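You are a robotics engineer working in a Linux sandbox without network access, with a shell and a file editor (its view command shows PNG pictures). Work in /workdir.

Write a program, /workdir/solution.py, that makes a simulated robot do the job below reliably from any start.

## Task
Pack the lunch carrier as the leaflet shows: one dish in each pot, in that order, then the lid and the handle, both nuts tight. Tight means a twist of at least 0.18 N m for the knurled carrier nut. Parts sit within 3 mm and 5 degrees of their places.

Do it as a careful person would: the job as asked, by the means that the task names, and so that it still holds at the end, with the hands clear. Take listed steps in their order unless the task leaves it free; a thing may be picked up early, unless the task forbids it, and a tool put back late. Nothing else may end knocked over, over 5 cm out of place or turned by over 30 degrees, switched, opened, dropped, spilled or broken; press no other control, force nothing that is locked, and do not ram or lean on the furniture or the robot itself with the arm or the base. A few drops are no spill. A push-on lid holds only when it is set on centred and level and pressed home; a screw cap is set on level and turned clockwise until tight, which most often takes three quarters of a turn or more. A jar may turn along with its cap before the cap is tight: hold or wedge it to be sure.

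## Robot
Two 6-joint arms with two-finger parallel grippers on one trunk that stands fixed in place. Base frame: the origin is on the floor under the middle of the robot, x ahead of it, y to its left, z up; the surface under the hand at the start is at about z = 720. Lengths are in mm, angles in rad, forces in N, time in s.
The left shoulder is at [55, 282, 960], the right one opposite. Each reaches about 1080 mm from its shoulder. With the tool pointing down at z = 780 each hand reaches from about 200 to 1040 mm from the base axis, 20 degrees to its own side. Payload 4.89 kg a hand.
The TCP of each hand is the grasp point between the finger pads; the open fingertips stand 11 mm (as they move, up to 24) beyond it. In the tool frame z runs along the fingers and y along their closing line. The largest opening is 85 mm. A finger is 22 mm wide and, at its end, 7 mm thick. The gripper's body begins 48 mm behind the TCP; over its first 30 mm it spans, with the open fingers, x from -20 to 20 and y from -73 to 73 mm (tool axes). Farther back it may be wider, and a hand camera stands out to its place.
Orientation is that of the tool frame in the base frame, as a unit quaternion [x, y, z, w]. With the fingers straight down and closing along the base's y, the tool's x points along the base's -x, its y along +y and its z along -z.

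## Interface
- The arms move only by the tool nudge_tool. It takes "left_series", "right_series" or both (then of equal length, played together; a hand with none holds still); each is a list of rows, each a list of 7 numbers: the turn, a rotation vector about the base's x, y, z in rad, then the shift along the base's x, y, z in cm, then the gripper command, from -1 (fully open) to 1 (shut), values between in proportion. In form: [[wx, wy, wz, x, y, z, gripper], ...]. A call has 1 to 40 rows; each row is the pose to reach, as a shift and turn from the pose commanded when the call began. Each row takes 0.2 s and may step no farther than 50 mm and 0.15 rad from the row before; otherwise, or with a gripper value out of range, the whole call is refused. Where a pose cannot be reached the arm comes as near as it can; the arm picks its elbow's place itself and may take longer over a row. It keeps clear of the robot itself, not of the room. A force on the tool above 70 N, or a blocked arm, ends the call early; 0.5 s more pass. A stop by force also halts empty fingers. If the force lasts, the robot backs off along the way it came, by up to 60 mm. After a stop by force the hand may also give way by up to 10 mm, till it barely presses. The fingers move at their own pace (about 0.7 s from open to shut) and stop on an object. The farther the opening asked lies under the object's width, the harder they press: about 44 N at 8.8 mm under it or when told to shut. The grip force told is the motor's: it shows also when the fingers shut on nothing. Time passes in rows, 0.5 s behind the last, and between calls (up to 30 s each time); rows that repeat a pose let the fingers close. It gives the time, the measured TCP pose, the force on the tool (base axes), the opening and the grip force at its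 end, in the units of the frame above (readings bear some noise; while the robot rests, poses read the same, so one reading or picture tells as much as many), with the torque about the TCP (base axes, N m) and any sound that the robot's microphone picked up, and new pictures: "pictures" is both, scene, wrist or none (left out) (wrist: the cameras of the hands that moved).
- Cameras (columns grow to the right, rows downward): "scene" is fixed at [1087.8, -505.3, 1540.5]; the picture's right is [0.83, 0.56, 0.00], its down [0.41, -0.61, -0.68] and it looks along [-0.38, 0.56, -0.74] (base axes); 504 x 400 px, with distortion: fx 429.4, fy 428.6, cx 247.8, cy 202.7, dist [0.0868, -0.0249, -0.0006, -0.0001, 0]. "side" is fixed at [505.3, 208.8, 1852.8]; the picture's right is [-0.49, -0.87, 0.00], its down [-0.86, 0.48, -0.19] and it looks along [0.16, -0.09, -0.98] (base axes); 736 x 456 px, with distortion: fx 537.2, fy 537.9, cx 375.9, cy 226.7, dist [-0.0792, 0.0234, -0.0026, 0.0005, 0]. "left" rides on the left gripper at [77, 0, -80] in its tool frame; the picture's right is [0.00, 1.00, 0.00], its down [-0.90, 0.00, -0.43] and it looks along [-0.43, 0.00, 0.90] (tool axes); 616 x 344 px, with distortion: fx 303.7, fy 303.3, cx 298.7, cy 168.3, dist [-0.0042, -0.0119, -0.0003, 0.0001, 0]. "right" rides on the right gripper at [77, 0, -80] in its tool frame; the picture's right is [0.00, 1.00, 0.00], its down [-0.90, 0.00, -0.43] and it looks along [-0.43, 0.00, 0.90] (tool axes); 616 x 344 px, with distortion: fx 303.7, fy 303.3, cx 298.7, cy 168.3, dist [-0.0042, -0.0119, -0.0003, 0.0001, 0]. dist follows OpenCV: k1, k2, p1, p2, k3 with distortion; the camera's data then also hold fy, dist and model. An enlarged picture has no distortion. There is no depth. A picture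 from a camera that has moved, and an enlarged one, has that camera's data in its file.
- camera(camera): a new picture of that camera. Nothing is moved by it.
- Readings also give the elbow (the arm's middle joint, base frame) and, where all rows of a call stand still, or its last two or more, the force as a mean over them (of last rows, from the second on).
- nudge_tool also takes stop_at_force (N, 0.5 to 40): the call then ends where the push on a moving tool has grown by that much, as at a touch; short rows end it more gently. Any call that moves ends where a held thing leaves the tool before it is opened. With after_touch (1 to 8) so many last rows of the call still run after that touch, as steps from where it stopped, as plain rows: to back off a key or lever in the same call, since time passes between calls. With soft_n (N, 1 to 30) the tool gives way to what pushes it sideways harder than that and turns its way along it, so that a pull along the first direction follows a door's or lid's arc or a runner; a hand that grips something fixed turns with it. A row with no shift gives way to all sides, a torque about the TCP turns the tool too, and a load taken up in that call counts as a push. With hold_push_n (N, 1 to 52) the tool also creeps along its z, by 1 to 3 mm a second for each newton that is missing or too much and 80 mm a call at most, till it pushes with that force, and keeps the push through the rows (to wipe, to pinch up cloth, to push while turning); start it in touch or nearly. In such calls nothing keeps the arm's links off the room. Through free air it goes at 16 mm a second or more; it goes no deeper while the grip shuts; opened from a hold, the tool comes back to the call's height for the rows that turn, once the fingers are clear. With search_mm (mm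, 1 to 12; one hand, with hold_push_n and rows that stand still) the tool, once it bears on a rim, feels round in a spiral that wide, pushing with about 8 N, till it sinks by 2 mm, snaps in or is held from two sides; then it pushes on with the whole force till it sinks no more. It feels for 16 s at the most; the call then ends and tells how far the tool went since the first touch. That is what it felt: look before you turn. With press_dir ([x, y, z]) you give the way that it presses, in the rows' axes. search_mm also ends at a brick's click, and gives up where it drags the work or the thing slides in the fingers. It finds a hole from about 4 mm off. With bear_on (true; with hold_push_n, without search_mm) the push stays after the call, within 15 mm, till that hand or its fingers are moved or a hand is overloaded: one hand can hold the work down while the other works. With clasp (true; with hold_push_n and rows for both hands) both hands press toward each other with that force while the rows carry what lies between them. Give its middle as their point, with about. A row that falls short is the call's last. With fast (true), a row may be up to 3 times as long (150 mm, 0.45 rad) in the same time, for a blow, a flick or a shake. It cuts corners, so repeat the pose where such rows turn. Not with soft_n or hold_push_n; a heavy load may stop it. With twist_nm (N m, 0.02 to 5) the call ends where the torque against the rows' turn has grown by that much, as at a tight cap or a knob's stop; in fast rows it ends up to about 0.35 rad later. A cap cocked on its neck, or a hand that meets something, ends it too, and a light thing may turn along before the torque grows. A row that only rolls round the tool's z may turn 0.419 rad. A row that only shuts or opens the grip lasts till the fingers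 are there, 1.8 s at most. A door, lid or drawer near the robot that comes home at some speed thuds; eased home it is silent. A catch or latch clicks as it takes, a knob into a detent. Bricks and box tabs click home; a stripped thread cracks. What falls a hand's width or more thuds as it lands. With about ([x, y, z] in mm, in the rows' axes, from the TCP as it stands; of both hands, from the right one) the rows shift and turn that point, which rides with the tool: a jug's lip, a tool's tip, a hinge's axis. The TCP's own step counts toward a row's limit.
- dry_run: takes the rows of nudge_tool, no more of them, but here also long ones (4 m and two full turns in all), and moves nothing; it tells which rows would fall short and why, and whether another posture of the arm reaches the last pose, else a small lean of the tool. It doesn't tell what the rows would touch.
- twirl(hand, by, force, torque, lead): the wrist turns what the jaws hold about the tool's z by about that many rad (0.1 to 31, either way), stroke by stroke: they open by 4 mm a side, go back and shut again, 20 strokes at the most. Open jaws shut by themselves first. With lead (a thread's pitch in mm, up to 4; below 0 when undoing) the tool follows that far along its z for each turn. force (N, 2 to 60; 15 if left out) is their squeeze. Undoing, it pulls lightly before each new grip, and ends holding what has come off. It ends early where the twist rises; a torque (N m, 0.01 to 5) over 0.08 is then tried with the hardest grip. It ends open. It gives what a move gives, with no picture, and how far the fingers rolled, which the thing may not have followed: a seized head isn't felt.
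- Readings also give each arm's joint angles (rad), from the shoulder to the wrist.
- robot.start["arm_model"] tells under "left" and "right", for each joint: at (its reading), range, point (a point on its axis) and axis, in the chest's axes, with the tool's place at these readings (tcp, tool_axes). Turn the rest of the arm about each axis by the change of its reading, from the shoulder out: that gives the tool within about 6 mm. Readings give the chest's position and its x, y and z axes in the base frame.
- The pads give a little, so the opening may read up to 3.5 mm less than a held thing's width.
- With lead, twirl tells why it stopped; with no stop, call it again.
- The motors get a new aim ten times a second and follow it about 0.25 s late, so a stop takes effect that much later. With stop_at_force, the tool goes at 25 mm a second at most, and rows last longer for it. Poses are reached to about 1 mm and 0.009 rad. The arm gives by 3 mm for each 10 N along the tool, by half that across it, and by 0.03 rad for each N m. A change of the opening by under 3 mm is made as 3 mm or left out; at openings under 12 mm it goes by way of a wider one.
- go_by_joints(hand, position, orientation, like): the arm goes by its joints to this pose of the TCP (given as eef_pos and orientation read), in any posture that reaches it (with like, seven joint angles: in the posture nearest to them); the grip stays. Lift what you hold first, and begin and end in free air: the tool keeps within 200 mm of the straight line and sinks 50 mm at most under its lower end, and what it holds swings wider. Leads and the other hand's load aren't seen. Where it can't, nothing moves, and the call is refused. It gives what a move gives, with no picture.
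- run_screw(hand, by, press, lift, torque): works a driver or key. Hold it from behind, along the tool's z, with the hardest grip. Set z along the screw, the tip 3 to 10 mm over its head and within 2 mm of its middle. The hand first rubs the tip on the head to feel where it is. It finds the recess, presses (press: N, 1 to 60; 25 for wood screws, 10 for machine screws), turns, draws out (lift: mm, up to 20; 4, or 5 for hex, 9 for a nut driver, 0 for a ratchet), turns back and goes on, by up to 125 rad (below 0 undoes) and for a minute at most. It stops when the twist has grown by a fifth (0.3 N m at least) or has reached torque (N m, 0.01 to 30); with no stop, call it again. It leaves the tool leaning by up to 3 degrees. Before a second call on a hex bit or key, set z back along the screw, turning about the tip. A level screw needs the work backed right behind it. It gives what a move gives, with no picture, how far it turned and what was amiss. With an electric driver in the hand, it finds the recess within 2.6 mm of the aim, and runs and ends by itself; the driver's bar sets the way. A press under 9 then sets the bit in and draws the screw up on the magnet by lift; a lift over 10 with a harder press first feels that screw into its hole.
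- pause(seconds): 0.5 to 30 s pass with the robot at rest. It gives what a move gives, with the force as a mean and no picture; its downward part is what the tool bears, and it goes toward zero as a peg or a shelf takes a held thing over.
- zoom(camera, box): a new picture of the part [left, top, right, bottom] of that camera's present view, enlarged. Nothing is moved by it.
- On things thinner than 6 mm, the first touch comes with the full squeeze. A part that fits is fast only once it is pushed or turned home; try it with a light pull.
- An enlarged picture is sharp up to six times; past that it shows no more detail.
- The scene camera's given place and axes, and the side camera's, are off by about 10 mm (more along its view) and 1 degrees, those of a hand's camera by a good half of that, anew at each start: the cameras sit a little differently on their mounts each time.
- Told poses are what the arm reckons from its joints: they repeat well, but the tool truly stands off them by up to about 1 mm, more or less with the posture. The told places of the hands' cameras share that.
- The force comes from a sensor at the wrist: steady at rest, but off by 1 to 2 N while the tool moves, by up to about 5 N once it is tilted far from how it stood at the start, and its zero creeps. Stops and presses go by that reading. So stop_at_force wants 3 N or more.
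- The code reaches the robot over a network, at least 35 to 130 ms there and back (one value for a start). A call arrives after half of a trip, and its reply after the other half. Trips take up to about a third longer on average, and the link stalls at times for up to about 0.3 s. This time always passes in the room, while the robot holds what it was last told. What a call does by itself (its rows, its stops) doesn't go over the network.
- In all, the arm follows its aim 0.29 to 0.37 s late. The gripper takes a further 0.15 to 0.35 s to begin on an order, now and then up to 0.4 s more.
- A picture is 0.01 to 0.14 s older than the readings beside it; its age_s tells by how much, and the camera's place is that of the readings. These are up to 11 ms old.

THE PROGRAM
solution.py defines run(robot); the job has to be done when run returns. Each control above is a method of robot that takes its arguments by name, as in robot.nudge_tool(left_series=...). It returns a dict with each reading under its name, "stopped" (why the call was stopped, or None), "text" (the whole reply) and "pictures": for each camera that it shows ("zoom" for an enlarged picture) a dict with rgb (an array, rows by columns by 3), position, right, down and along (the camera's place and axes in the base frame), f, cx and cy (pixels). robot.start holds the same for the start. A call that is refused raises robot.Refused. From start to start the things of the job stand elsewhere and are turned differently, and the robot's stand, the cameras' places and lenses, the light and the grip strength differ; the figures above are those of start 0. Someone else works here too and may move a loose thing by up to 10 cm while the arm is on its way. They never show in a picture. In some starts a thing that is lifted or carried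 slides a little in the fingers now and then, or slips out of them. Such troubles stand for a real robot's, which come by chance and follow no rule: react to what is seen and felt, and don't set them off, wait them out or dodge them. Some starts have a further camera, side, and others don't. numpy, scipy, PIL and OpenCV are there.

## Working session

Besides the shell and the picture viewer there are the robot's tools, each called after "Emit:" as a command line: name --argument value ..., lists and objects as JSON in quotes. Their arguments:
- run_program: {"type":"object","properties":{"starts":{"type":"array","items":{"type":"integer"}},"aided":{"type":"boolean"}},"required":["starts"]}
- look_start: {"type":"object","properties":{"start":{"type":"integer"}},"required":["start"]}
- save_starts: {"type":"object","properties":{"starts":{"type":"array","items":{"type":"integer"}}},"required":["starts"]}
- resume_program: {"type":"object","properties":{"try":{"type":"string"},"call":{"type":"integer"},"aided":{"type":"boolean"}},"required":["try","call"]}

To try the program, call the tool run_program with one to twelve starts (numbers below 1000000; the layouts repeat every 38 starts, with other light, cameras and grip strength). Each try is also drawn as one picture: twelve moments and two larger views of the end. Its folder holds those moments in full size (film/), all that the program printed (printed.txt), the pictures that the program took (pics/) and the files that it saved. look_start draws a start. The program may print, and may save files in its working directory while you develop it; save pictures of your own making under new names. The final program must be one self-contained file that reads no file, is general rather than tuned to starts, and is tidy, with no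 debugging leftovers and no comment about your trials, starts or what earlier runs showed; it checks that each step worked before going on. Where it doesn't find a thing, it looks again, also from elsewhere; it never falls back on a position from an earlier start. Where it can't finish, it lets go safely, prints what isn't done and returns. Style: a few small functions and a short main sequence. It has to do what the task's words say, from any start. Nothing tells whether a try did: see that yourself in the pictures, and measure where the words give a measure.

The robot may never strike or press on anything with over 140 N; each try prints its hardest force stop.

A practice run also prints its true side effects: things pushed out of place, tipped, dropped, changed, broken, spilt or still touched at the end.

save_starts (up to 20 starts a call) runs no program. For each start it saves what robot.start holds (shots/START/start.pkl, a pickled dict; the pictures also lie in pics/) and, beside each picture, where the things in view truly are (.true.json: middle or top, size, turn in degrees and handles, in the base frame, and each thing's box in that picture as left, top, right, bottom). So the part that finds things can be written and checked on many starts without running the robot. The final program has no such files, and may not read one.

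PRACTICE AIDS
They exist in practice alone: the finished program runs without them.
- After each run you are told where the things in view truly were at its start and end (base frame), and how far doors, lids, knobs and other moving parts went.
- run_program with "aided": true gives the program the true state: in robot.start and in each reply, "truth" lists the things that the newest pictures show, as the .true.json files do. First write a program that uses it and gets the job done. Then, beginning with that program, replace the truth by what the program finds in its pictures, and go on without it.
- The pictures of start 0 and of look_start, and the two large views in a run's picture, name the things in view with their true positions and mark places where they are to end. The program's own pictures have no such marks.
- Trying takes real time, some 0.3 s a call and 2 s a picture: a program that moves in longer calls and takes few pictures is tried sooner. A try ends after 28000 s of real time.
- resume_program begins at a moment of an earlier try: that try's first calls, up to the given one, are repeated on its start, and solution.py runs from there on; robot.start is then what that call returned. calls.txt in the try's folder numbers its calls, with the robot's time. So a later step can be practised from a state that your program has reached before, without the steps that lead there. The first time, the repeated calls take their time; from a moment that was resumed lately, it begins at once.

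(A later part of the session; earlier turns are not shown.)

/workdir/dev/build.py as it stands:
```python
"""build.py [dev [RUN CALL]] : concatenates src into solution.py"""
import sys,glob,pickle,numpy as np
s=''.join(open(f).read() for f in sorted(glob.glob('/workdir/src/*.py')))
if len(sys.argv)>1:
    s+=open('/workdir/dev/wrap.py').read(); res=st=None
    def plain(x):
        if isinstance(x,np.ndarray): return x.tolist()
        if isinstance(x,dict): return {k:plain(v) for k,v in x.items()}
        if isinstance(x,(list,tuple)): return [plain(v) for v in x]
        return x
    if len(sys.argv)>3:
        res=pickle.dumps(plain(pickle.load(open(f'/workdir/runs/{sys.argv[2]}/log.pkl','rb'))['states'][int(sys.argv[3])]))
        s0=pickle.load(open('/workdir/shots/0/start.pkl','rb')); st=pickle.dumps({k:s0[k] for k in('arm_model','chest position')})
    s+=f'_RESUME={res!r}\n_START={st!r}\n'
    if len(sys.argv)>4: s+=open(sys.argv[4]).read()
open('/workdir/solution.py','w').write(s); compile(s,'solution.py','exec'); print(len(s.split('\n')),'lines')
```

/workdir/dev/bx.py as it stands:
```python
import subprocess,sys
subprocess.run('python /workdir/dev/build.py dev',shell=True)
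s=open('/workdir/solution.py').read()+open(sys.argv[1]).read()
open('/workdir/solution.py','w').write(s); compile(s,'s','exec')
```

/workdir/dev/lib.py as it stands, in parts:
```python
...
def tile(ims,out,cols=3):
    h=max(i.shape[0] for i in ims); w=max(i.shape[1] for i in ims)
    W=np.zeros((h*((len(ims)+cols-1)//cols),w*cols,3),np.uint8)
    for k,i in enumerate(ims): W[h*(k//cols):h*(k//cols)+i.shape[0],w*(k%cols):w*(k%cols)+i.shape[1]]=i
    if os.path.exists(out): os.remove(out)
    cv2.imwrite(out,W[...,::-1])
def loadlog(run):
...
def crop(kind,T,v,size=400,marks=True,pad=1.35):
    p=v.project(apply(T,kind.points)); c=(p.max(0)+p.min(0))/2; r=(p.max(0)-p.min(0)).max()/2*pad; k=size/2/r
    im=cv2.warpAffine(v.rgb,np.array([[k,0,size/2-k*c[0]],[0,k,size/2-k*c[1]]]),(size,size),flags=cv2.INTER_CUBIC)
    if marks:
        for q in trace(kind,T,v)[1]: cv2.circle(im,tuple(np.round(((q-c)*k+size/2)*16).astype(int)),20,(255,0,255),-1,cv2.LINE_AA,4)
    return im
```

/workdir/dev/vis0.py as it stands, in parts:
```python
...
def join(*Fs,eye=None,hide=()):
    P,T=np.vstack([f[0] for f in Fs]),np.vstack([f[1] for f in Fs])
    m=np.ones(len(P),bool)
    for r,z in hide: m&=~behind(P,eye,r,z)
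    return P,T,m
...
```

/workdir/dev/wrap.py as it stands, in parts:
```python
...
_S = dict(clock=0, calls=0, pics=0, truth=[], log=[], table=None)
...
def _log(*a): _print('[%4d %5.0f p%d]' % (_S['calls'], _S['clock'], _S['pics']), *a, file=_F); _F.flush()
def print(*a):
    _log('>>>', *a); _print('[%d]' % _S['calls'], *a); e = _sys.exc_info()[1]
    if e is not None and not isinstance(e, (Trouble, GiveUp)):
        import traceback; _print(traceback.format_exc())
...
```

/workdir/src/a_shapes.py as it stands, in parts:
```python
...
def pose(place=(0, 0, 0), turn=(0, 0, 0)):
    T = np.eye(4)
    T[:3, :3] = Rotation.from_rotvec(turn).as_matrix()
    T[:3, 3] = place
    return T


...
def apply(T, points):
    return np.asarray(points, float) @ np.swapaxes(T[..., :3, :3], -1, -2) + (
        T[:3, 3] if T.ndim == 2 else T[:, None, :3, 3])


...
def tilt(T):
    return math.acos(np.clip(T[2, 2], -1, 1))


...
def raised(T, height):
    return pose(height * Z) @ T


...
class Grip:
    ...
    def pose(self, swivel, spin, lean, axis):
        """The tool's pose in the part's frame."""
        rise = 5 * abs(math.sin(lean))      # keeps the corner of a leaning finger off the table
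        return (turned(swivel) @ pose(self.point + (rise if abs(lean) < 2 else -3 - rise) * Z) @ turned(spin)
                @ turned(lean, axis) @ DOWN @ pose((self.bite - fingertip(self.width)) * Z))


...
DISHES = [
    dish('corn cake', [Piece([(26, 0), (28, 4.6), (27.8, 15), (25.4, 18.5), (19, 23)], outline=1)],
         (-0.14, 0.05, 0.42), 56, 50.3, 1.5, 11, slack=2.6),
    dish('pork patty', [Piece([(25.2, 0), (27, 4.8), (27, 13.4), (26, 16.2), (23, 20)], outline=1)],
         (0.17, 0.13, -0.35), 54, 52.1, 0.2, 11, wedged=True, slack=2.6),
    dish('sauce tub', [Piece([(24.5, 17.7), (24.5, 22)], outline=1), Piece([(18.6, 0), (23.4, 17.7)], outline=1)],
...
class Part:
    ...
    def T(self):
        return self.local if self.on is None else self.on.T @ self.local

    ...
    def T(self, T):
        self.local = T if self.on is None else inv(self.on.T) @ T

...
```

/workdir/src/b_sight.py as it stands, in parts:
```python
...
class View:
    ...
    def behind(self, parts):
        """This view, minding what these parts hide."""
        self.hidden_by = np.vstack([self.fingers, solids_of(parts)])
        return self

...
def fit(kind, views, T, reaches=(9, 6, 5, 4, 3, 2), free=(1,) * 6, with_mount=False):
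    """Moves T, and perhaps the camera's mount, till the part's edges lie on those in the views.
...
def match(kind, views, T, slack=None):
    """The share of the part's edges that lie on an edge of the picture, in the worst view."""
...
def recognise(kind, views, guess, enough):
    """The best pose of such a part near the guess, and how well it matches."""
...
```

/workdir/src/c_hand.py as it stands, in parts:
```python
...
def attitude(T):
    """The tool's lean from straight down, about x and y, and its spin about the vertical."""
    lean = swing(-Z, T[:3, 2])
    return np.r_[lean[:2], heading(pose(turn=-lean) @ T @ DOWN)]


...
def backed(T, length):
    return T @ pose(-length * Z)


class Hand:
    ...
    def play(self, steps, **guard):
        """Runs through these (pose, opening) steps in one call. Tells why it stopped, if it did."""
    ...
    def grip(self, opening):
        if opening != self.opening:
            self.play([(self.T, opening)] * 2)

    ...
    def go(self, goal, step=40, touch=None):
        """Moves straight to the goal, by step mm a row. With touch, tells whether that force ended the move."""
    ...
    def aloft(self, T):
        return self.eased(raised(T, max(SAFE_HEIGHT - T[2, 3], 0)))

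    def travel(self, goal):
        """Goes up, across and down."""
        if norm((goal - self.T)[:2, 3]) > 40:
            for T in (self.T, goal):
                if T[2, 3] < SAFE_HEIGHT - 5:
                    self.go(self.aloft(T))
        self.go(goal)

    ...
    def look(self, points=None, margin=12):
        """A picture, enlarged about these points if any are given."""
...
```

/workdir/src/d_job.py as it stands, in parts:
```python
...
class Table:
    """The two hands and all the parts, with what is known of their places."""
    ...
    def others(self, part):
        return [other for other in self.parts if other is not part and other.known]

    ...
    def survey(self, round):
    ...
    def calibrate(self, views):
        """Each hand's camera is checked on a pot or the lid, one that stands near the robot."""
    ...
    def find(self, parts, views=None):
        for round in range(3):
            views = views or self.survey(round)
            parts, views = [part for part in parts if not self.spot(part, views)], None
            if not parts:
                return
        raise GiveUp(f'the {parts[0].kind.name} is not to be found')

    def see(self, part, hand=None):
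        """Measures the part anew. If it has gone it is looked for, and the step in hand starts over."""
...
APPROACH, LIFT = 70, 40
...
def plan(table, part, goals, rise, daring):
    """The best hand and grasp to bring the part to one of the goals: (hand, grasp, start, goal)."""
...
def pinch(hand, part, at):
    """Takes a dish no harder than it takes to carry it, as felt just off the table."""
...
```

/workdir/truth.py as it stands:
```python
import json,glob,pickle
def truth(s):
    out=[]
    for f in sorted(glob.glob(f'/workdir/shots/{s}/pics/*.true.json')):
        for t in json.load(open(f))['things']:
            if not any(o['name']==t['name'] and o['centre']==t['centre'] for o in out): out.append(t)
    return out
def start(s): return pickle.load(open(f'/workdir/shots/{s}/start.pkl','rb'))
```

```bash
cd /workdir; grep "step\|TRY" runs/051_start279/log.txt | sed 's/^\[[^]]*\]//' | awk '/TRY/{printf "\n%s: ", $0; next}{printf "%s:%s/%s ", $2,$4,$5}'; echo; grep -h "release" runs/047_*/log.txt | grep -v "pot \|nut \|lid \|handle " | sed 's/.*release//' | awk '{print $1,$NF}' | sort | awk '{a[$1]=a[$1]" "$2} END{for(k in a) print k,a[k]}'; grep -h "load \[" runs/047_*/log.txt | grep "corn\|pork\|flan\|tub" | sed "s/.*load \['\([a-z]*\).*\] w \([0-9.]*\) \([0-9.]*\).*/\1 \2\/\3/" | awk '{a[$1]=a[$1]" "$2} END{for(k in a) print k,a[k]}'; grep -h "stop" runs/047_*/log.txt | grep "left the tool" | cut -c1-200
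```

```text
 TRY pork patty 52.1: 10.5:52.4/0.3 9.0:52.4/0.0 7.5:52.4/0.0 6.0:52.4/0.0 4.5:52.4/0.0 3.0:52.4/0.1 1.5:52.4/0.3 0.0:52.4/1.0 -1.5:52.4/1.0 
 TRY pork patty 52.1: 10.5:51.7/0.0 9.0:51.7/0.0 7.5:51.7/0.0 6.0:51.7/0.4 4.5:51.7/0.2 3.0:51.7/0.9 1.5:52.1/0.6 0.0:52.1/1.3 -1.5:52.1/1.6 
 TRY pork patty 52.1: 10.5:52.1/0.0 9.0:52.1/0.0 7.5:52.1/0.0 6.0:52.1/0.2 4.5:52.1/0.1 3.0:52.4/1.1 1.5:52.4/0.9 0.0:52.4/1.8 -1.5:52.4/1.4 
 TRY pork patty 51.5: 10.5:51.3/0.1 9.0:51.3/0.0 7.5:51.3/0.2 6.0:51.7/0.2 4.5:51.7/0.8 3.0:51.7/0.9 1.5:51.7/0.6 0.0:52.1/2.4 -1.5:52.1/2.9 
 TRY pork patty 51.5: 10.5:50.9/0.1 9.0:50.9/0.0 7.5:51.3/0.8 6.0:51.3/0.7 4.5:51.3/1.2 3.0:51.7/1.5 1.5:51.7/2.2 0.0:51.7/2.6 -1.5:52.1/2.4 
 TRY corn cake 50.3: 
 TRY flan 48: 
 TRY sauce tub 47: 
pork  1.3 1.4 1.5 1.5 1.5 1.7 1.8 1.9 1.9 2.1 2.7
sauce  2.3 3.0 3.8 3.9 4.0 4.3 4.4 4.4 4.4 4.7 4.8 5.4
flan  1.0 1.6 1.9 1.9 2.0 2.0 2.3 2.5 2.5 2.6 3.0
corn  1.3 1.5 1.9 2.0 2.2 2.2 2.5 2.6 2.6 2.6 2.7
pork  51.4/1.0 50.9/2.0 51.5/2.2 51.6/1.3 51.6/2.1 50.4/2.1 51.2/1.4 50.4/1.1 51.5/1.9 50.4/1.6 50.4/1.8
sauce  47.9/3.9 48.0/4.2 47.6/4.1 47.2/4.1 48.0/4.4 47.9/4.0 48.0/2.9 48.0/4.3 47.5/5.1 48.0/5.0 47.6/3.5 48.0/3.0
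flan  47.9/2.6 47.7/2.1 47.2/1.3 48.0/2.3 45.6/2.8 46.8/2.7 48.0/2.0 48.0/1.6 48.0/2.3 48.4/1.7 48.9/1.1
corn  49.7/3.0 50.6/1.8 49.1/2.3 49.2/2.9 50.0/1.6 47.9/3.1 50.4/1.1 48.5/2.7 49.1/1.8 50.0/1.1 50.4/1.8
[ 448   755 p133]    stop left stopped in row 5 (left hand): the held thing left the tool;  [581.2, -38.3, 750.6] [2.3, 0.5, 0.2] 47.7 []
[ 568   955 p162]    stop right stopped in row 5 (right hand): the held thing left the tool; [613.7, -367.0, 754.9] [0.0, -0.1, 1.4] 60.8 []
[ 690  1191 p194]    stop right stopped in row 6 (right hand): the held thing left the tool; [882.3, -270.5, 985.0] [-0.3, -0.3, 1.3] 21.1 ['heard: thud']
[ 165   294 p60]    stop right stopped in row 5 (right hand): the held thing left the tool; [782.0, -450.4, 757.7] [-0.5, 0.0, -0.2] 50.5 []
[ 200   362 p69]    stop right stopped in row 5 (right hand): the held thing left the tool; [781.8, -448.1, 757.1] [1.2, -0.7, -1.0] 52.8 []
[ 201   364 p69]    stop right stopped in row 5 (right hand): the held thing left the tool; [782.1, -448.0, 757.3] [0.7, -0.8, -0.8] 49.8 []
[ 237   421 p78]    stop right stopped in row 5 (right hand): the held thing left the tool; [788.2, -457.2, 757.0] [-0.9, 0.8, 0.6] 49.0 []
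[ 346   608 p114]    stop right stopped in row 5 (right hand): the held thing left the tool; [783.8, -449.3, 759.5] [0.9, -1.4, 1.3] 49.0 []
[ 359   581 p107]    stop left stopped in row 5 (left hand): the held thing left the tool;  [629.0, -193.2, 757.2] [0.3, 0.5, -0.6] 48.4 []
[ 441   708 p127]    stop right stopped in row 5 (right hand): the held thing left the tool; [652.1, -347.0, 760.1] [1.1, -0.4, 0.1] 51.2 []
[ 471   778 p142]    stop right stopped in row 5 (right hand): the held thing left the tool; [660.2, -478.3, 760.0] [0.1, 0.5, -0.1] 48.0 []
[ 568   932 p157]    stop left stopped in row 5 (left hand): the held thing left the tool;  [730.8, -170.6, 807.6] [-0.3, 0.3, -0.3] 0.0 []
[ 245   399 p78]    stop right stopped in row 2 (right hand): the held thing left the tool; [756.6, -384.6, 766.3] [-0.2, 0.1, -0.2] 51.2 []
[ 536   884 p161]    stop right stopped in row 5 (right hand): the held thing left the tool; [669.7, -366.1, 760.2] [-0.4, -0.4, 0.1] 49.2 []
[ 452   732 p127]    stop left stopped in row 5 (left hand): the held thing left the tool;  [853.6, 42.5, 836.6] [0.7, -0.4, -0.3] 48.7 []
[ 549   874 p164]    stop left stopped in row 8 (left hand): the held thing left the tool;  [719.1, 94.4, 984.9] [0.4, 0.9, 0.4] 0.0 ['heard: thud']
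[ 158   249 p58]    stop right stopped in row 5 (right hand): the held thing left the tool; [822.0, -197.6, 759.2] [-0.5, 0.3, -0.4] 50.4 []
[ 320   519 p96]    stop right stopped in row 2 (right hand): the held thing left the tool; [646.7, -359.6, 762.3] [0.1, 0.1, -0.7] 50.4 []
[ 599   966 p163]    stop left stopped in row 5 (left hand): the held thing left the tool;  [718.1, -209.3, 759.3] [0.5, -0.9, -1.7] 51.3 []
[ 600   968 p163]    stop left stopped in row 5 (left hand): the held thing left the tool;  [718.1, -209.2, 759.3] [0.3, 0.1, -1.3] 48.9 []
```

```bash
cd /workdir
cat > dev/x21.py <<'EOF'

def _wedge(self, at, axis):
    free = self.push; out = []; _S['peak'] = 0
    for height in np.arange(10.5, -2, -1.5):
        self.play([(pose(height * axis) @ at, self.opening)] * 3); out.append('%.1f/%.1f/%.1f' % (self.width, self.force, math.dist(self.push, free)))
        _S['peak'] = max(_S['peak'], self.force); _S['least'] = self.width
        if self.force > 3 or math.dist(self.push, free) > 4.5: break
    _log('   steps', ' '.join(out))
Hand.wedge = _wedge
def _run(robot):
    table = Table(robot); hand = table.hands[1]; table.hands = [hand]; views = table.survey(0); table.calibrate(views); table.find(table.dishes[::-1], views)
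    part = table.dishes[1]; out = []
    try:
      for i in range(15):
        part.misses = int(i > 0); _S['mf'] = []
        _, grasp, start, end = plan(table, part, [part.T], LIFT, 0.3); part.T = start
        hand.grip(part.grip.loose); hand.travel(backed(start @ grasp, 45))
        part.T = T = fit(part.kind, [hand.look(part.points).behind(table.others(part))], start, free=(0, 0, 0, 1, 1, 0))
        hand.go(backed(T @ grasp, 26)); ok = True
        try: pinch(hand, part, T @ grasp)
        except Trouble: ok = False
        out.append('%.1f' % _S['mf'][0]); _log('spin %.2f' % attitude(hand.T)[2], out[-1])
        if ok: hand.go(raised(hand.T, -11), step=4); hand.grip(part.grip.loose)
        part.T = T; hand.go(backed(hand.T, 35))
        if _S['peak'] > 5.5 or _S['least'] < 50.8: out.append('TRIP'); break
        if i % 5 == 4: table.see(part, hand)
    except Trouble as t: out.append(str(t))
    print('tilt %.0f' % math.degrees(tilt(part.T)), ' '.join(out)); hand.go(hand.aloft(hand.T))
EOF
python dev/bx.py dev/x21.py
```

```text
1516 lines
```

Emit:
run_program --starts '[279,292,278,300,295,242,191,294]'

```text
start 279: the program ran to its end; ended at 537 s after 386 calls; force stops 0; side effects: none; picture: runs/053_start279/film.png
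truly, at the start (base frame, mm): lunch carrier frame middle [790.0, -76.0, 816.0], turned -90.0 degrees; carrier pot middle [870.0, 212.0, 749.0], turned 175.0 degrees; thick corn cake middle [782.0, -449.0, 744.0], turned -163.0 degrees; carrier pot middle [640.0, 152.0, 749.0], turned -124.0 degrees; pork patty middle [605.0, -382.0, 741.0], turned -175.0 degrees; carrier pot middle [838.0, 374.0, 747.0], turned 179.0 degrees; green sauce tub middle [796.0, -217.0, 741.0], turned 20.0 degrees; carrier pot middle [619.0, 354.0, 749.0], turned 44.0 degrees; little caramel flan middle [771.0, -340.0, 744.0], turned -77.0 degrees; carrier lid middle [669.0, -241.0, 744.0], turned -90.0 degrees; carrier handle middle [649.0, -41.0, 760.0], turned -77.0 degrees; knurled carrier nut middle [923.0, 10.0, 728.0], turned -36.0 degrees; knurled carrier nut middle [871.0, -301.0, 738.0], turned 142.0 degrees; green serving mat middle [741.0, -421.0, 732.0], turned -90.0 degrees; lunch board middle [740.0, -76.0, 725.0], turned -90.0 degrees
truly, at the end (base frame, mm): lunch carrier frame middle [790.0, -76.0, 816.0], turned -90.0 degrees; carrier pot middle [870.0, 212.0, 749.0], turned 175.0 degrees; thick corn cake middle [782.0, -449.0, 744.0], turned -163.0 degrees; carrier pot middle [640.0, 152.0, 749.0], turned -124.0 degrees; pork patty middle [612.0, -388.0, 741.0], turned -170.0 degrees; carrier pot middle [838.0, 375.0, 747.0], turned 179.0 degrees; green sauce tub middle [796.0, -217.0, 741.0], turned 20.0 degrees; carrier pot middle [619.0, 354.0, 749.0], turned 44.0 degrees; little caramel flan middle [771.0, -340.0, 744.0], turned -77.0 degrees; carrier lid middle [669.0, -241.0, 744.0], turned -90.0 degrees; carrier handle middle [649.0, -41.0, 760.0],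 turned -77.0 degrees; knurled carrier nut middle [923.0, 10.0, 728.0], turned -36.0 degrees; knurled carrier nut middle [871.0, -301.0, 738.0], turned 142.0 degrees; green serving mat middle [741.0, -421.0, 732.0], turned -90.0 degrees; lunch board middle [740.0, -76.0, 725.0], turned -90.0 degrees
[385] tilt 0 0.9 1.9 1.5 1.4 1.1 0.9 1.5 1.3 1.0 1.8 1.0 0.1 0.8 1.5 1.2
[386] END 537 s

start 292: the program ran to its end; ended at 519 s after 385 calls; force stops 0; side effects: none; picture: runs/053_start292/film.png
truly, at the start (base frame, mm): lunch carrier frame middle [762.0, 26.0, 816.0], turned -89.0 degrees; carrier pot middle [828.0, 220.0, 749.0], turned -117.0 degrees; thick corn cake middle [589.0, -338.0, 740.0], turned -68.0 degrees; carrier pot middle [623.0, 218.0, 749.0], turned 79.0 degrees; pork patty middle [758.0, -385.0, 745.0], turned -41.0 degrees; carrier pot middle [859.0, 434.0, 748.0], turned -108.0 degrees; green sauce tub middle [678.0, -284.0, 745.0], turned 122.0 degrees; carrier pot middle [621.0, 413.0, 749.0], turned -53.0 degrees; little caramel flan middle [669.0, -366.0, 744.0], turned -89.0 degrees; carrier lid middle [643.0, -142.0, 744.0], turned -89.0 degrees; carrier handle middle [627.0, 23.0, 760.0], turned -89.0 degrees; knurled carrier nut middle [782.0, -168.0, 738.0], turned -57.0 degrees; knurled carrier nut middle [825.0, -237.0, 738.0], turned 36.0 degrees; green serving mat middle [718.0, -320.0, 732.0], turned -89.0 degrees; lunch board middle [712.0, 25.0, 725.0], turned -89.0 degrees
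truly, at the end (base frame, mm): lunch carrier frame middle [762.0, 26.0, 816.0], turned -89.0 degrees; carrier pot middle [828.0, 220.0, 749.0], turned -117.0 degrees; thick corn cake middle [589.0, -338.0, 740.0], turned -68.0 degrees; carrier pot middle [623.0, 218.0, 749.0], turned 79.0 degrees; pork patty middle [754.0, -381.0, 745.0], turned -30.0 degrees; carrier pot middle [859.0, 434.0, 748.0], turned -108.0 degrees; green sauce tub middle [678.0, -284.0, 745.0], turned 122.0 degrees; carrier pot middle [621.0, 413.0, 749.0], turned -53.0 degrees; little caramel flan middle [669.0, -366.0, 744.0], turned -89.0 degrees; carrier lid middle [643.0, -142.0, 744.0], turned -89.0 degrees; carrier handle middle [627.0, 23.0, 760.0], turned -89.0 degrees; knurled carrier nut middle [782.0, -168.0, 738.0], turned -57.0 degrees; knurled carrier nut middle [825.0, -237.0, 738.0], turned 36.0 degrees; green serving mat middle [718.0, -320.0, 732.0], turned -89.0 degrees; lunch board middle [712.0, 25.0, 725.0], turned -89.0 degrees
[384] tilt 0 1.0 1.4 1.4 1.4 1.1 1.8 1.1 1.6 0.9 0.1 0.1 0.0 1.0 1.6 1.2
[385] END 519 s

start 278: the program ran to its end; ended at 548 s after 387 calls; force stops 0; side effects: none; picture: runs/053_start278/film.png
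truly, at the start (base frame, mm): lunch carrier frame middle [794.0, -33.0, 816.0], turned -90.0 degrees; carrier pot middle [816.0, 143.0, 749.0], turned -90.0 degrees; thick corn cake middle [797.0, -367.0, 744.0], turned 3.0 degrees; carrier pot middle [672.0, 142.0, 749.0], turned -90.0 degrees; pork patty middle [715.0, -436.0, 745.0], turned 82.0 degrees; carrier pot middle [854.0, 386.0, 749.0], turned 47.0 degrees; green sauce tub middle [589.0, -38.0, 738.0], turned -98.0 degrees; carrier pot middle [662.0, 417.0, 747.0], turned 78.0 degrees; little caramel flan middle [615.0, -368.0, 740.0], turned -142.0 degrees; carrier lid middle [714.0, -236.0, 744.0], turned -164.0 degrees; carrier handle middle [659.0, -33.0, 760.0], turned -90.0 degrees; knurled carrier nut middle [927.0, -169.0, 728.0], turned 165.0 degrees; knurled carrier nut middle [883.0, -272.0, 738.0], turned -30.0 degrees; green serving mat middle [745.0, -378.0, 732.0], turned -90.0 degrees; lunch board middle [744.0, -33.0, 725.0], turned -90.0 degrees
truly, at the end (base frame, mm): lunch carrier frame middle [794.0, -33.0, 816.0], turned -90.0 degrees; carrier pot middle [816.0, 142.0, 749.0], turned -90.0 degrees; thick corn cake middle [797.0, -367.0, 744.0], turned 3.0 degrees; carrier pot middle [672.0, 142.0, 749.0], turned -90.0 degrees; pork patty middle [708.0, -430.0, 745.0], turned 98.0 degrees; carrier pot middle [854.0, 386.0, 749.0], turned 47.0 degrees; green sauce tub middle [588.0, -38.0, 737.0], turned -98.0 degrees; carrier pot middle [662.0, 418.0, 747.0], turned 78.0 degrees; little caramel flan middle [615.0, -368.0, 740.0], turned -142.0 degrees; carrier lid middle [714.0, -236.0, 744.0], turned -164.0 degrees; carrier handle middle [659.0, -33.0, 760.0], turned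 -90.0 degrees; knurled carrier nut middle [927.0, -169.0, 728.0], turned 165.0 degrees; knurled carrier nut middle [883.0, -272.0, 738.0], turned -30.0 degrees; green serving mat middle [745.0, -378.0, 732.0], turned -90.0 degrees; lunch board middle [744.0, -33.0, 725.0], turned -90.0 degrees
[386] tilt 0 1.0 1.6 1.2 1.1 2.0 1.4 1.7 1.4 1.4 1.4 0.8 1.6 1.1 1.2 1.9
[387] END 548 s

start 300: the program ran to its end; ended at 532 s after 382 calls; force stops 0; side effects: none; picture: runs/053_start300/film.png
truly, at the start (base frame, mm): lunch carrier frame middle [813.0, 102.0, 816.0], turned -88.0 degrees; carrier pot middle [829.0, 278.0, 749.0], turned -88.0 degrees; thick corn cake middle [823.0, -198.0, 744.0], turned -88.0 degrees; carrier pot middle [654.0, 294.0, 749.0], turned -140.0 degrees; pork patty middle [647.0, -354.0, 738.0], turned 169.0 degrees; carrier pot middle [880.0, 511.0, 749.0], turned -14.0 degrees; green sauce tub middle [616.0, -207.0, 737.0], turned 96.0 degrees; carrier pot middle [670.0, 505.0, 749.0], turned -94.0 degrees; little caramel flan middle [718.0, -210.0, 744.0], turned 67.0 degrees; carrier lid middle [697.0, -67.0, 744.0], turned -88.0 degrees; carrier handle middle [678.0, 98.0, 760.0], turned -88.0 degrees; knurled carrier nut middle [882.0, -93.0, 738.0], turned 22.0 degrees; knurled carrier nut middle [841.0, -10.0, 738.0], turned 103.0 degrees; green serving mat middle [774.0, -244.0, 732.0], turned -88.0 degrees; lunch board middle [763.0, 101.0, 725.0], turned -88.0 degrees
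truly, at the end (base frame, mm): lunch carrier frame middle [813.0, 102.0, 816.0], turned -88.0 degrees; carrier pot middle [829.0, 278.0, 749.0], turned -88.0 degrees; thick corn cake middle [823.0, -198.0, 744.0], turned -88.0 degrees; carrier pot middle [654.0, 294.0, 749.0], turned -140.0 degrees; pork patty middle [642.0, -350.0, 739.0], turned 180.0 degrees; carrier pot middle [880.0, 511.0, 749.0], turned -14.0 degrees; green sauce tub middle [615.0, -207.0, 737.0], turned 96.0 degrees; carrier pot middle [670.0, 505.0, 749.0], turned -94.0 degrees; little caramel flan middle [718.0, -210.0, 744.0], turned 67.0 degrees; carrier lid middle [697.0, -67.0, 744.0], turned -88.0 degrees; carrier handle middle [678.0, 98.0, 760.0], turned -88.0 degrees; knurled carrier nut middle [882.0, -93.0, 738.0], turned 22.0 degrees; knurled carrier nut middle [841.0, -10.0, 738.0], turned 103.0 degrees; green serving mat middle [774.0, -244.0, 732.0], turned -88.0 degrees; lunch board middle [763.0, 101.0, 725.0], turned -88.0 degrees
[381] tilt 30 1.9 2.1 1.5 1.5 0.3 0.2 0.8 0.9 1.5 1.8 0.2 0.1 0.2 3.4 1.0
[382] END 532 s

start 295: the program ran to its end; ended at 525 s after 381 calls; force stops 0; side effects: none; picture: runs/053_start295/film.png
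truly, at the start (base frame, mm): lunch carrier frame middle [755.0, -7.0, 816.0], turned -90.0 degrees; carrier pot middle [777.0, 168.0, 749.0], turned -90.0 degrees; thick corn cake middle [820.0, -280.0, 742.0], turned 122.0 degrees; carrier pot middle [633.0, 168.0, 749.0], turned -90.0 degrees; pork patty middle [551.0, -375.0, 738.0], turned -92.0 degrees; carrier pot middle [811.0, 392.0, 749.0], turned -80.0 degrees; green sauce tub middle [671.0, -319.0, 745.0], turned 139.0 degrees; carrier pot middle [570.0, 377.0, 749.0], turned -104.0 degrees; little caramel flan middle [759.0, -431.0, 744.0], turned -15.0 degrees; carrier lid middle [633.0, -172.0, 744.0], turned -90.0 degrees; carrier handle middle [620.0, -7.0, 760.0], turned -90.0 degrees; knurled carrier nut middle [830.0, -191.0, 738.0], turned 78.0 degrees; knurled carrier nut middle [869.0, 43.0, 728.0], turned -118.0 degrees; green serving mat middle [705.0, -352.0, 732.0], turned -90.0 degrees; lunch board middle [705.0, -7.0, 725.0], turned -90.0 degrees
truly, at the end (base frame, mm): lunch carrier frame middle [755.0, -7.0, 816.0], turned -90.0 degrees; carrier pot middle [777.0, 168.0, 749.0], turned -90.0 degrees; thick corn cake middle [821.0, -280.0, 742.0], turned 122.0 degrees; carrier pot middle [633.0, 168.0, 749.0], turned -90.0 degrees; pork patty middle [549.0, -370.0, 738.0], turned -76.0 degrees; carrier pot middle [811.0, 392.0, 749.0], turned -80.0 degrees; green sauce tub middle [671.0, -319.0, 745.0], turned 139.0 degrees; carrier pot middle [570.0, 377.0, 749.0], turned -104.0 degrees; little caramel flan middle [759.0, -431.0, 744.0], turned -15.0 degrees; carrier lid middle [633.0, -172.0, 744.0], turned -90.0 degrees; carrier handle middle [620.0, -7.0, 760.0], turned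 -90.0 degrees; knurled carrier nut middle [830.0, -191.0, 738.0], turned 78.0 degrees; knurled carrier nut middle [869.0, 43.0, 728.0], turned -118.0 degrees; green serving mat middle [705.0, -352.0, 732.0], turned -90.0 degrees; lunch board middle [705.0, -7.0, 725.0], turned -90.0 degrees
[380] tilt 18 0.1 0.3 0.0 0.6 1.6 0.1 1.2 0.1 1.2 1.5 1.1 0.2 0.1 0.3 1.5
[381] END 525 s

start 242: the program ran to its end; ended at 531 s after 386 calls; force stops 0; side effects: none; picture: runs/053_start242/film.png
truly, at the start (base frame, mm): lunch carrier frame middle [842.0, -2.0, 816.0], turned -89.0 degrees; carrier pot middle [945.0, 171.0, 747.0], turned -178.0 degrees; thick corn cake middle [831.0, -175.0, 740.0], turned 92.0 degrees; carrier pot middle [777.0, 225.0, 749.0], turned -99.0 degrees; pork patty middle [784.0, -310.0, 745.0], turned 129.0 degrees; carrier pot middle [914.0, 416.0, 749.0], turned -82.0 degrees; green sauce tub middle [660.0, -426.0, 741.0], turned -151.0 degrees; carrier pot middle [734.0, 419.0, 749.0], turned -87.0 degrees; little caramel flan middle [680.0, -314.0, 742.0], turned 29.0 degrees; carrier lid middle [722.0, -168.0, 744.0], turned -89.0 degrees; carrier handle middle [683.0, 6.0, 756.0], turned 158.0 degrees; knurled carrier nut middle [924.0, -271.0, 738.0], turned -33.0 degrees; knurled carrier nut middle [930.0, -204.0, 738.0], turned -166.0 degrees; lunch board middle [792.0, -2.0, 725.0], turned -89.0 degrees; green serving mat middle [797.0, -347.0, 732.0], turned -89.0 degrees
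truly, at the end (base frame, mm): lunch carrier frame middle [842.0, -2.0, 816.0], turned -89.0 degrees; carrier pot middle [946.0, 171.0, 747.0], turned -178.0 degrees; thick corn cake middle [831.0, -175.0, 740.0], turned 92.0 degrees; carrier pot middle [777.0, 225.0, 749.0], turned -99.0 degrees; pork patty middle [787.0, -313.0, 745.0], turned 138.0 degrees; carrier pot middle [914.0, 416.0, 749.0], turned -82.0 degrees; green sauce tub middle [660.0, -426.0, 741.0], turned -151.0 degrees; carrier pot middle [734.0, 419.0, 749.0], turned -87.0 degrees; little caramel flan middle [679.0, -314.0, 742.0], turned 29.0 degrees; carrier lid middle [722.0, -168.0, 744.0], turned -89.0 degrees; carrier handle middle [683.0, 6.0, 756.0], turned 158.0 degrees; knurled carrier nut middle [924.0, -271.0, 738.0], turned -33.0 degrees; knurled carrier nut middle [930.0, -204.0, 738.0], turned -166.0 degrees; green serving mat middle [798.0, -347.0, 732.0], turned -89.0 degrees; lunch board middle [792.0, -2.0, 725.0], turned -89.0 degrees
[385] tilt 0 1.1 2.0 1.5 1.5 2.2 1.9 1.7 1.2 1.0 2.1 1.0 2.5 1.6 1.1 1.8
[386] END 531 s

start 191: the program ran to its end; ended at 531 s after 384 calls; force stops 0; side effects: none; picture: runs/053_start191/film.png
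truly, at the start (base frame, mm): lunch carrier frame middle [790.0, -1.0, 816.0], turned -89.0 degrees; carrier pot middle [865.0, 224.0, 749.0], turned 30.0 degrees; thick corn cake middle [612.0, -414.0, 740.0], turned 150.0 degrees; carrier pot middle [634.0, 165.0, 749.0], turned 0.0 degrees; pork patty middle [745.0, -406.0, 745.0], turned -107.0 degrees; carrier pot middle [822.0, 445.0, 748.0], turned 146.0 degrees; green sauce tub middle [807.0, -286.0, 745.0], turned 99.0 degrees; carrier pot middle [660.0, 351.0, 749.0], turned -89.0 degrees; little caramel flan middle [728.0, -312.0, 744.0], turned -79.0 degrees; carrier lid middle [672.0, -168.0, 744.0], turned -89.0 degrees; carrier handle middle [655.0, -4.0, 760.0], turned -89.0 degrees; knurled carrier nut middle [893.0, 76.0, 730.0], turned -137.0 degrees; knurled carrier nut middle [853.0, -123.0, 738.0], turned 88.0 degrees; green serving mat middle [748.0, -347.0, 732.0], turned -89.0 degrees; lunch board middle [740.0, -2.0, 725.0], turned -89.0 degrees
truly, at the end (base frame, mm): lunch carrier frame middle [790.0, -1.0, 816.0], turned -89.0 degrees; carrier pot middle [865.0, 224.0, 749.0], turned 30.0 degrees; thick corn cake middle [612.0, -414.0, 740.0], turned 150.0 degrees; carrier pot middle [634.0, 165.0, 749.0], turned 0.0 degrees; pork patty middle [748.0, -410.0, 745.0], turned -95.0 degrees; carrier pot middle [822.0, 446.0, 748.0], turned 146.0 degrees; green sauce tub middle [807.0, -286.0, 745.0], turned 99.0 degrees; carrier pot middle [660.0, 351.0, 749.0], turned -89.0 degrees; little caramel flan middle [728.0, -312.0, 744.0], turned -79.0 degrees; carrier lid middle [672.0, -168.0, 744.0], turned -89.0 degrees; carrier handle middle [655.0, -4.0, 760.0], turned -89.0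 degrees; knurled carrier nut middle [893.0, 76.0, 730.0], turned -137.0 degrees; knurled carrier nut middle [853.0, -123.0, 738.0], turned 88.0 degrees; green serving mat middle [749.0, -347.0, 732.0], turned -89.0 degrees; lunch board middle [740.0, -2.0, 725.0], turned -89.0 degrees
[383] tilt 0 1.5 2.4 1.2 1.9 1.3 0.1 1.3 2.3 1.6 1.9 1.4 1.5 1.3 0.1 0.1
[384] END 531 s

start 294: the program ran to its end; ended at 555 s after 385 calls; force stops 0; side effects: none; picture: runs/053_start294/film.png
truly, at the start (base frame, mm): lunch carrier frame middle [846.0, -5.0, 816.0], turned -90.0 degrees; carrier pot middle [888.0, 201.0, 749.0], turned 2.0 degrees; thick corn cake middle [895.0, -297.0, 744.0], turned 98.0 degrees; carrier pot middle [723.0, 169.0, 749.0], turned -90.0 degrees; pork patty middle [842.0, -415.0, 745.0], turned 142.0 degrees; carrier pot middle [871.0, 442.0, 748.0], turned -175.0 degrees; green sauce tub middle [834.0, -137.0, 741.0], turned 7.0 degrees; carrier pot middle [722.0, 349.0, 749.0], turned -90.0 degrees; little caramel flan middle [749.0, -450.0, 739.0], turned 119.0 degrees; carrier lid middle [726.0, -171.0, 744.0], turned -90.0 degrees; carrier handle middle [711.0, -6.0, 760.0], turned -90.0 degrees; knurled carrier nut middle [973.0, -202.0, 728.0], turned -109.0 degrees; knurled carrier nut middle [962.0, -256.0, 728.0], turned 34.0 degrees; green serving mat middle [799.0, -350.0, 732.0], turned -90.0 degrees; lunch board middle [796.0, -5.0, 725.0], turned -90.0 degrees
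truly, at the end (base frame, mm): lunch carrier frame middle [846.0, -5.0, 816.0], turned -90.0 degrees; carrier pot middle [888.0, 201.0, 749.0], turned 2.0 degrees; thick corn cake middle [895.0, -297.0, 744.0], turned 98.0 degrees; carrier pot middle [723.0, 169.0, 749.0], turned -90.0 degrees; pork patty middle [842.0, -419.0, 745.0], turned 151.0 degrees; carrier pot middle [871.0, 443.0, 748.0], turned -175.0 degrees; green sauce tub middle [834.0, -137.0, 741.0], turned 7.0 degrees; carrier pot middle [722.0, 349.0, 749.0], turned -90.0 degrees; little caramel flan middle [748.0, -454.0, 738.0], turned 119.0 degrees; carrier lid middle [726.0, -171.0, 744.0], turned -90.0 degrees; carrier handle middle [711.0, -6.0, 760.0], turned -90.0 degrees; knurled carrier nut middle [973.0, -202.0, 728.0], turned -109.0 degrees; knurled carrier nut middle [962.0, -256.0, 728.0], turned 34.0 degrees; green serving mat middle [799.0, -349.0, 732.0], turned -90.0 degrees; lunch board middle [796.0, -5.0, 725.0], turned -90.0 degrees
[384] tilt 0 1.3 1.8 0.1 0.1 1.4 0.9 1.6 1.6 1.3 1.8 1.1 0.8 0.8 1.8 1.5
[385] END 555 s
```

```bash
cd /workdir; grep -A6 "TRY sauce" runs/051_start279/log.txt | cut -c1-200; grep "see sauce" runs/051_start279/log.txt | head -3; cat dev/t65.py; PYTHONPATH=dev:$PYTHONPATH timeout 400 python dev/t65.py left 1 60 | tail -8
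```

```text
[1170   971 p46] TRY sauce tub 47
[1174   975 p48]  see sauce tub right match 0.70 [ 796.7 -218.9  728.3] yaw 4.4 tilt 0.0 0.9s
[1178   981 p49]  see sauce tub right match 0.46 [ 797.4 -218.6  727.1] yaw -48.9 tilt 0.0 0.3s
[1178   981 p49] the sauce tub has shifted
[1182   989 p49] >>> END 989 s
[  52    88 p21]  see sauce tub right match 0.72 [ 796.7 -219.   728.1] yaw 20.8 tilt 0.0 0.8s
[1174   975 p48]  see sauce tub right match 0.70 [ 796.7 -218.9  728.3] yaw 4.4 tilt 0.0 0.9s
[1178   981 p49]  see sauce tub right match 0.46 [ 797.4 -218.6  727.1] yaw -48.9 tilt 0.0 0.3s
"""offline planning test: python t65.py MODE SEED  (modes: plain, handle, nut, pot, lid, dish)"""
import lib; from lib import *
G=vars(lib); mode=sys.argv[1]; rng=np.random.default_rng(int(sys.argv[2])); np.random.seed(1)
class R: start=pickle.load(open('shots/0/start.pkl','rb'))
steps=[]
def pick(table,hand,part,grasp,start): part.T=start; steps.append('%s%s'%(hand.side[0],np.round(attitude(start@grasp),1).tolist())); G['_g']=grasp
def set_down(hand,part,end):
    steps[-1]+='>%s t%.1f'%(np.round(attitude(end@G['_g']),1).tolist(),tilt(end))
    if part.kind is NUT and 0.3<tilt(end)<2: end=resting(NUT,np.r_[end[:2,3],730],0.72,math.atan2(end[0,2],-end[1,2]))
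    part.T=end
def insert(table,hand,part,seat): part.T=table.frame.T@seat; steps[-1]+=' IN'; G['_p']=part
def release(hand,onto=None):
    if onto: G['_p'].rest_on(onto)
G.update(pick=pick,set_down=set_down,insert=insert,release=release,let_go=lambda t:None,print=lambda *a:steps.append('!'))
Table.see=lambda *a:None
def build(s):
    t=Table(R); ts=truth(s)
    for K in [FRAME,POT,LID,HANDLE,NUT]+DISHES:
        for p,q in zip([p for p in t.parts if p.kind is K],[q for q in ts if q['name'].endswith(K.name)]):
            c=np.array(q['centre'],float); T=turned(math.radians(q['yaw']))
            if q['tilt']>3: T=turned(0 if K is POT else rng.uniform(0,6.28))@turned(-math.radians(q['tilt']),X)@turned(rng.uniform(0,6.28))
            p.T=pose(c)@T@pose(-K.middle)
            if K is FRAME: p.T=pose((*c[:2],729),math.radians(q['yaw'])*Z)
    t.hands[0].wall=max(t.frame.T[1,3]+rng.uniform(570,620),max(p.T[1,3] for p in t.pots if p.known)+120)
    Table.survey=lambda *a:[None]; Table.calibrate=Table.find=lambda *a:None; G['table_end']=lambda v:t.hands[0].wall
    t.take_stock(); return t
def scatter(t,part,lean,reach):
    f=t.frame.T[:3,3]
    for _ in range(500):
        a=rng.uniform(0,6.28); p=part.T[:3,3]+reach*math.sqrt(rng.random())*np.array([math.cos(a),math.sin(a),0]); p[2]=730 if abs(p[0]-f[0]+40)<140 else 720
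        T=resting(part.kind,p,lean,rng.uniform(0,6.28))
        if clearance(solids_of(t.others(part)),apply(T,part.kind.points))>3 and p[0]>f[0]-210 and p[1]<t.hands[0].wall-70 and norm(p[:2]-f[:2])>70: part.T=T; return
bad=0; t0=time.time()
for s in range(38):
    try: t=build(s)
    except Exception as e: print(s,'skip',repr(e)); continue
    left=math.copysign(1,t.frame.T[1,0])
    todo=list(stacking_list(t))+[(n,pose((side*ROD_X,0,NUT_START))) for n,side in zip(t.nuts,(-left,left))]
    for part,seat in todo:
        k=part.kind; steps.clear()
        chosen={'handle':k is HANDLE,'nut':k is NUT,'pot':k is POT,'lid':k is LID,'dish':k in DISHES,'plain':True,'left':part is t.pots[-1]}[mode]
        if not chosen: part.T=t.frame.T@seat; part.rest_on(t.frame); continue
        if mode not in('plain','left'): scatter(t,part,{'handle':1.63,'nut':rng.choice([0,0.72,math.pi])}.get(mode,0),{'nut':130,'handle':100}.get(mode,80))
        was=part.T
        try: pack(t,part,seat); ok=True
        except GiveUp: ok=False; bad+=1; part.T=t.frame.T@seat; part.rest_on(t.frame)
        if not ok or len(steps)>int(sys.argv[3]): print(s,'OK' if ok else 'FAIL',k.name,was[:3,3].round(),'frame',t.frame.T[:2,3],'wall %.0f'%t.hands[0].wall,'up',was[:3,2].round(1),' | '.join(steps[:5]),len(steps),flush=True)
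print(mode,'failures',bad,'%.0fs'%(time.time()-t0))
left failures 0 12s
```

```bash
cd /workdir; cat > dev/t80.py <<'EOF'
from lib import *
es=[e for e in loadlog('051_start279') if e['kind']=='sauce tub' and e['tag']=='rec']; e=es[-1]; vs=e['get']()
print([round(match(e['K'],[v],e['T']),2) for v in vs])
tile([crop(e['K'],e['T'],v,330,m) for m in (True,False) for v in vs],'o80.png',3)
EOF
PYTHONPATH=dev:$PYTHONPATH python dev/t80.py; grep -h "see sauce" runs/047_*/log.txt runs/050_*/log.txt runs/053_*/log.txt| awk '{for(i=1;i<=NF;i++) if($i=="match") printf "%s ", $(i+1)}'
```

```text
[np.float64(0.84), np.float64(0.46), np.float64(0.95)]
0.91 0.94 0.90 0.75 0.97 0.96 0.85 0.94 0.95 0.85 0.79 0.86 0.88 0.89 0.89 0.82 0.91 0.92 0.91 0.66 0.91 0.96 0.92 0.82 0.93 0.95 0.93 0.77 0.91 0.92 0.90 0.84 0.93 0.92 0.89 0.87 0.73 0.70 0.74 0.79 0.81 0.80 0.75 0.86 0.87 0.87 0.80 0.94 0.96 0.84 0.78 0.93 0.97 0.79 0.93 0.88 0.96 0.88 0.75 0.98 0.84 0.92 0.83 0.84 0.92 
```

View /workdir/o80.png

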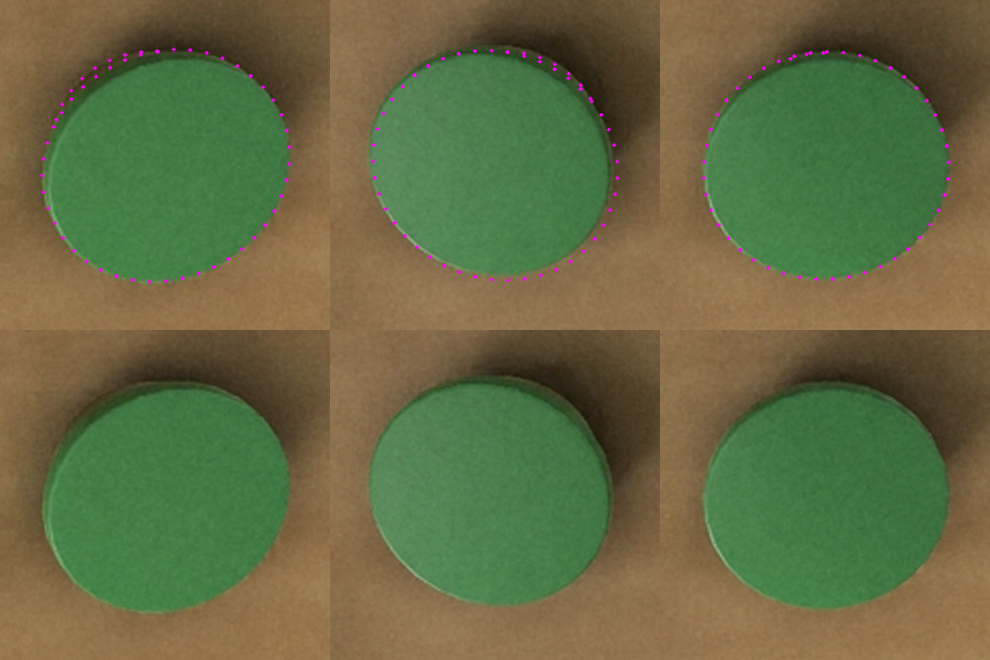

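```bash
cd /workdir; grep -H "calibrate" runs/0{47,50,51,53}_start279/log.txt | cut -c1-200; grep -H "see sauce" runs/0{47,50,53}_start279/log.txt | cut -c1-200; cat > dev/t81.py <<'EOF'
from lib import *
for run in ['051_start279']+sorted(r for r in os.listdir('runs') if r.startswith('047')):
    L=loadlog(run); out={}
    cal=[e['score'] for e in L if e['tag']=='calibrate']
    for e in L:
        if e['tag']=='rec' and e['score']>0.4: out.setdefault(e['kind'][:4],[]).append(e['score'])
    print(run[4:],'cal',np.round([max(cal[:5]),max(cal[5:10])],2),' '.join('%s %.2f'%(k,np.median(v)) for k,v in out.items()))
EOF
PYTHONPATH=dev:$PYTHONPATH python dev/t81.py
```

```text
runs/047_start279/log.txt:[  27    41 p11] calibrate right lid [ 667.74 -232.11  730.  ] True [-7.5   0.84  9.43] [ 0.48 -0.26  0.98]
runs/047_start279/log.txt:[  43    74 p17] calibrate left pot [641.82 160.9  730.  ] True [ 3.74 -6.47 13.78] [-0.12 -0.42 -0.08]
runs/050_start279/log.txt:[  27    41 p11] calibrate right lid [ 667.74 -232.14  730.  ] True [-7.97  0.69  9.37] [ 0.47 -0.21  1.08]
runs/050_start279/log.txt:[  43    73 p17] calibrate left pot [641.72 161.04 730.  ] True [ 3.52 -6.47 13.8 ] [-0.09 -0.38 -0.  ]
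runs/051_start279/log.txt:[  27    41 p11] calibrate right lid [ 667.8  -232.12  730.  ] True [-8.13  0.72  9.66] [ 0.49 -0.19  1.07]
runs/051_start279/log.txt:[  43    73 p17] calibrate left pot [641.85 160.8  730.  ] True [ 3.72 -6.56 14.03] [-0.12 -0.42 -0.06]
runs/053_start279/log.txt:[  21    32 p9] calibrate right lid [ 668.26 -231.75  730.  ] True [-7.86  0.49  9.48] [ 0.42 -0.21  0.98]
runs/047_start279/log.txt:[  88   155 p37]  see sauce tub right match 0.86 [ 796.8 -219.   727.8] yaw 0.7 tilt 0.0 0.1s
runs/050_start279/log.txt:[  52    88 p21]  see sauce tub right match 0.79 [ 796.7 -218.9  728.2] yaw -76.1 tilt 0.0 0.8s
runs/053_start279/log.txt:[  29    44 p13]  see sauce tub right match 0.84 [ 796.6 -218.8  728. ] yaw -3.9 tilt 0.0 0.0s
start279 cal [0.97 0.85] flan 0.73 sauc 0.70 pork 0.83 corn 0.96
start276 cal [0.96 0.85] fram 0.93 pot 0.87 lid 0.93 hand 0.86 flan 0.97 sauc 0.91 pork 1.00 corn 0.95 nut 0.95
start278 cal [0.95 0.73] fram 0.48 pot 0.87 lid 0.87 hand 0.79 flan 0.89 sauc 0.94 pork 0.83 corn 1.00 nut 0.88
start279 cal [0.97 0.86] fram 0.93 pot 0.87 lid 0.93 hand 0.88 flan 0.94 sauc 0.86 pork 0.98 corn 0.75 nut 0.91
start280 cal [0.95 0.87] fram 0.90 pot 0.87 lid 0.90 hand 0.82 flan 0.96 sauc 0.89 pork 0.99 corn 0.92 nut 0.95
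start288 cal [0.95 0.88] fram 0.93 pot 0.91 lid 0.90 hand 0.82 flan 0.92 sauc 0.91 pork 0.99 corn 0.98 nut 0.95
start289 cal [0.97 0.88] fram 0.93 pot 0.88 lid 0.91 hand 0.86 flan 0.81 sauc 0.92 pork 0.99 corn 0.99 nut 0.95
start290 cal [0.91 0.83] fram 0.90 pot 0.85 lid 0.91 hand 0.85 flan 0.93 sauc 0.93 pork 0.99 corn 0.98 nut 0.90
start292 cal [0.98 0.89] fram 0.93 pot 0.88 lid 0.91 hand 0.86 flan 0.82 sauc 0.91 pork 0.75 corn 0.99 nut 0.96
start293 cal [0.95 0.75] fram 0.90 pot 0.89 lid 0.90 hand 0.83 flan 0.95 sauc 0.87 pork 0.96 corn 0.98 nut 0.95
start294 cal [0.92 0.88] fram 0.95 pot 0.90 lid 0.94 hand 0.84 flan 0.92 sauc 0.80 pork 0.98 corn 0.95 nut 0.89
start295 cal [0.87 0.85] fram 0.70 pot 0.89 lid 0.89 hand 0.83 flan 0.81 sauc 0.87 pork 0.98 corn 0.98 nut 0.86
start300 cal [0.98 0.89] fram 0.90 pot 0.87 lid 0.94 hand 0.86 flan 0.97 sauc 0.89 pork 0.99 corn 1.00 nut 0.96
```

```bash
cd /workdir; cat > dev/t82.py <<'EOF'
from lib import *
for run in ['051_start279']+sorted(r for r in os.listdir('runs') if r.startswith('047')):
    out=[]
    for e in loadlog(run):
        K=e['K']
        if e['tag']!='rec' or K not in DISHES[2:] or e['score']<0.4: continue
        vs=e['get'](); K.slack=2.4; T,q=recognise(K,vs,e['T0'],0.85 if len(vs)==2 else 0.7)
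        d=norm(apply(T,K.middle)-apply(e['T'],K.middle)); a=math.degrees(math.acos(min(1,T[:3,2]@e['T'][:3,2])))
        if d>0.5 or a>3 or q<0.8: out.append('%s%d t%.0f %.2f>%.2f d%.1f a%.0f'%(K.name[:4],e['n'],math.degrees(tilt(e['T'])),e['score'],q,d,a))
    print(run[4:],' | '.join(out))
EOF
PYTHONPATH=dev:$PYTHONPATH python dev/t82.py
```

```text
start279 sauc1178 t0 0.46>0.65 d0.0 a0
start276 
start278 
start279 
start280 
start288 sauc385 t0 0.66>0.76 d0.0 a0 | flan468 t0 0.75>0.78 d0.0 a0
start289 flan501 t0 0.64>0.79 d0.0 a0
start290 sauc467 t0 0.77>0.88 d0.5 a4
start292 
start293 
start294 flan461 t0 0.70>0.75 d0.0 a0
start295 flan762 t0 0.72>0.75 d0.0 a0
start300 
```

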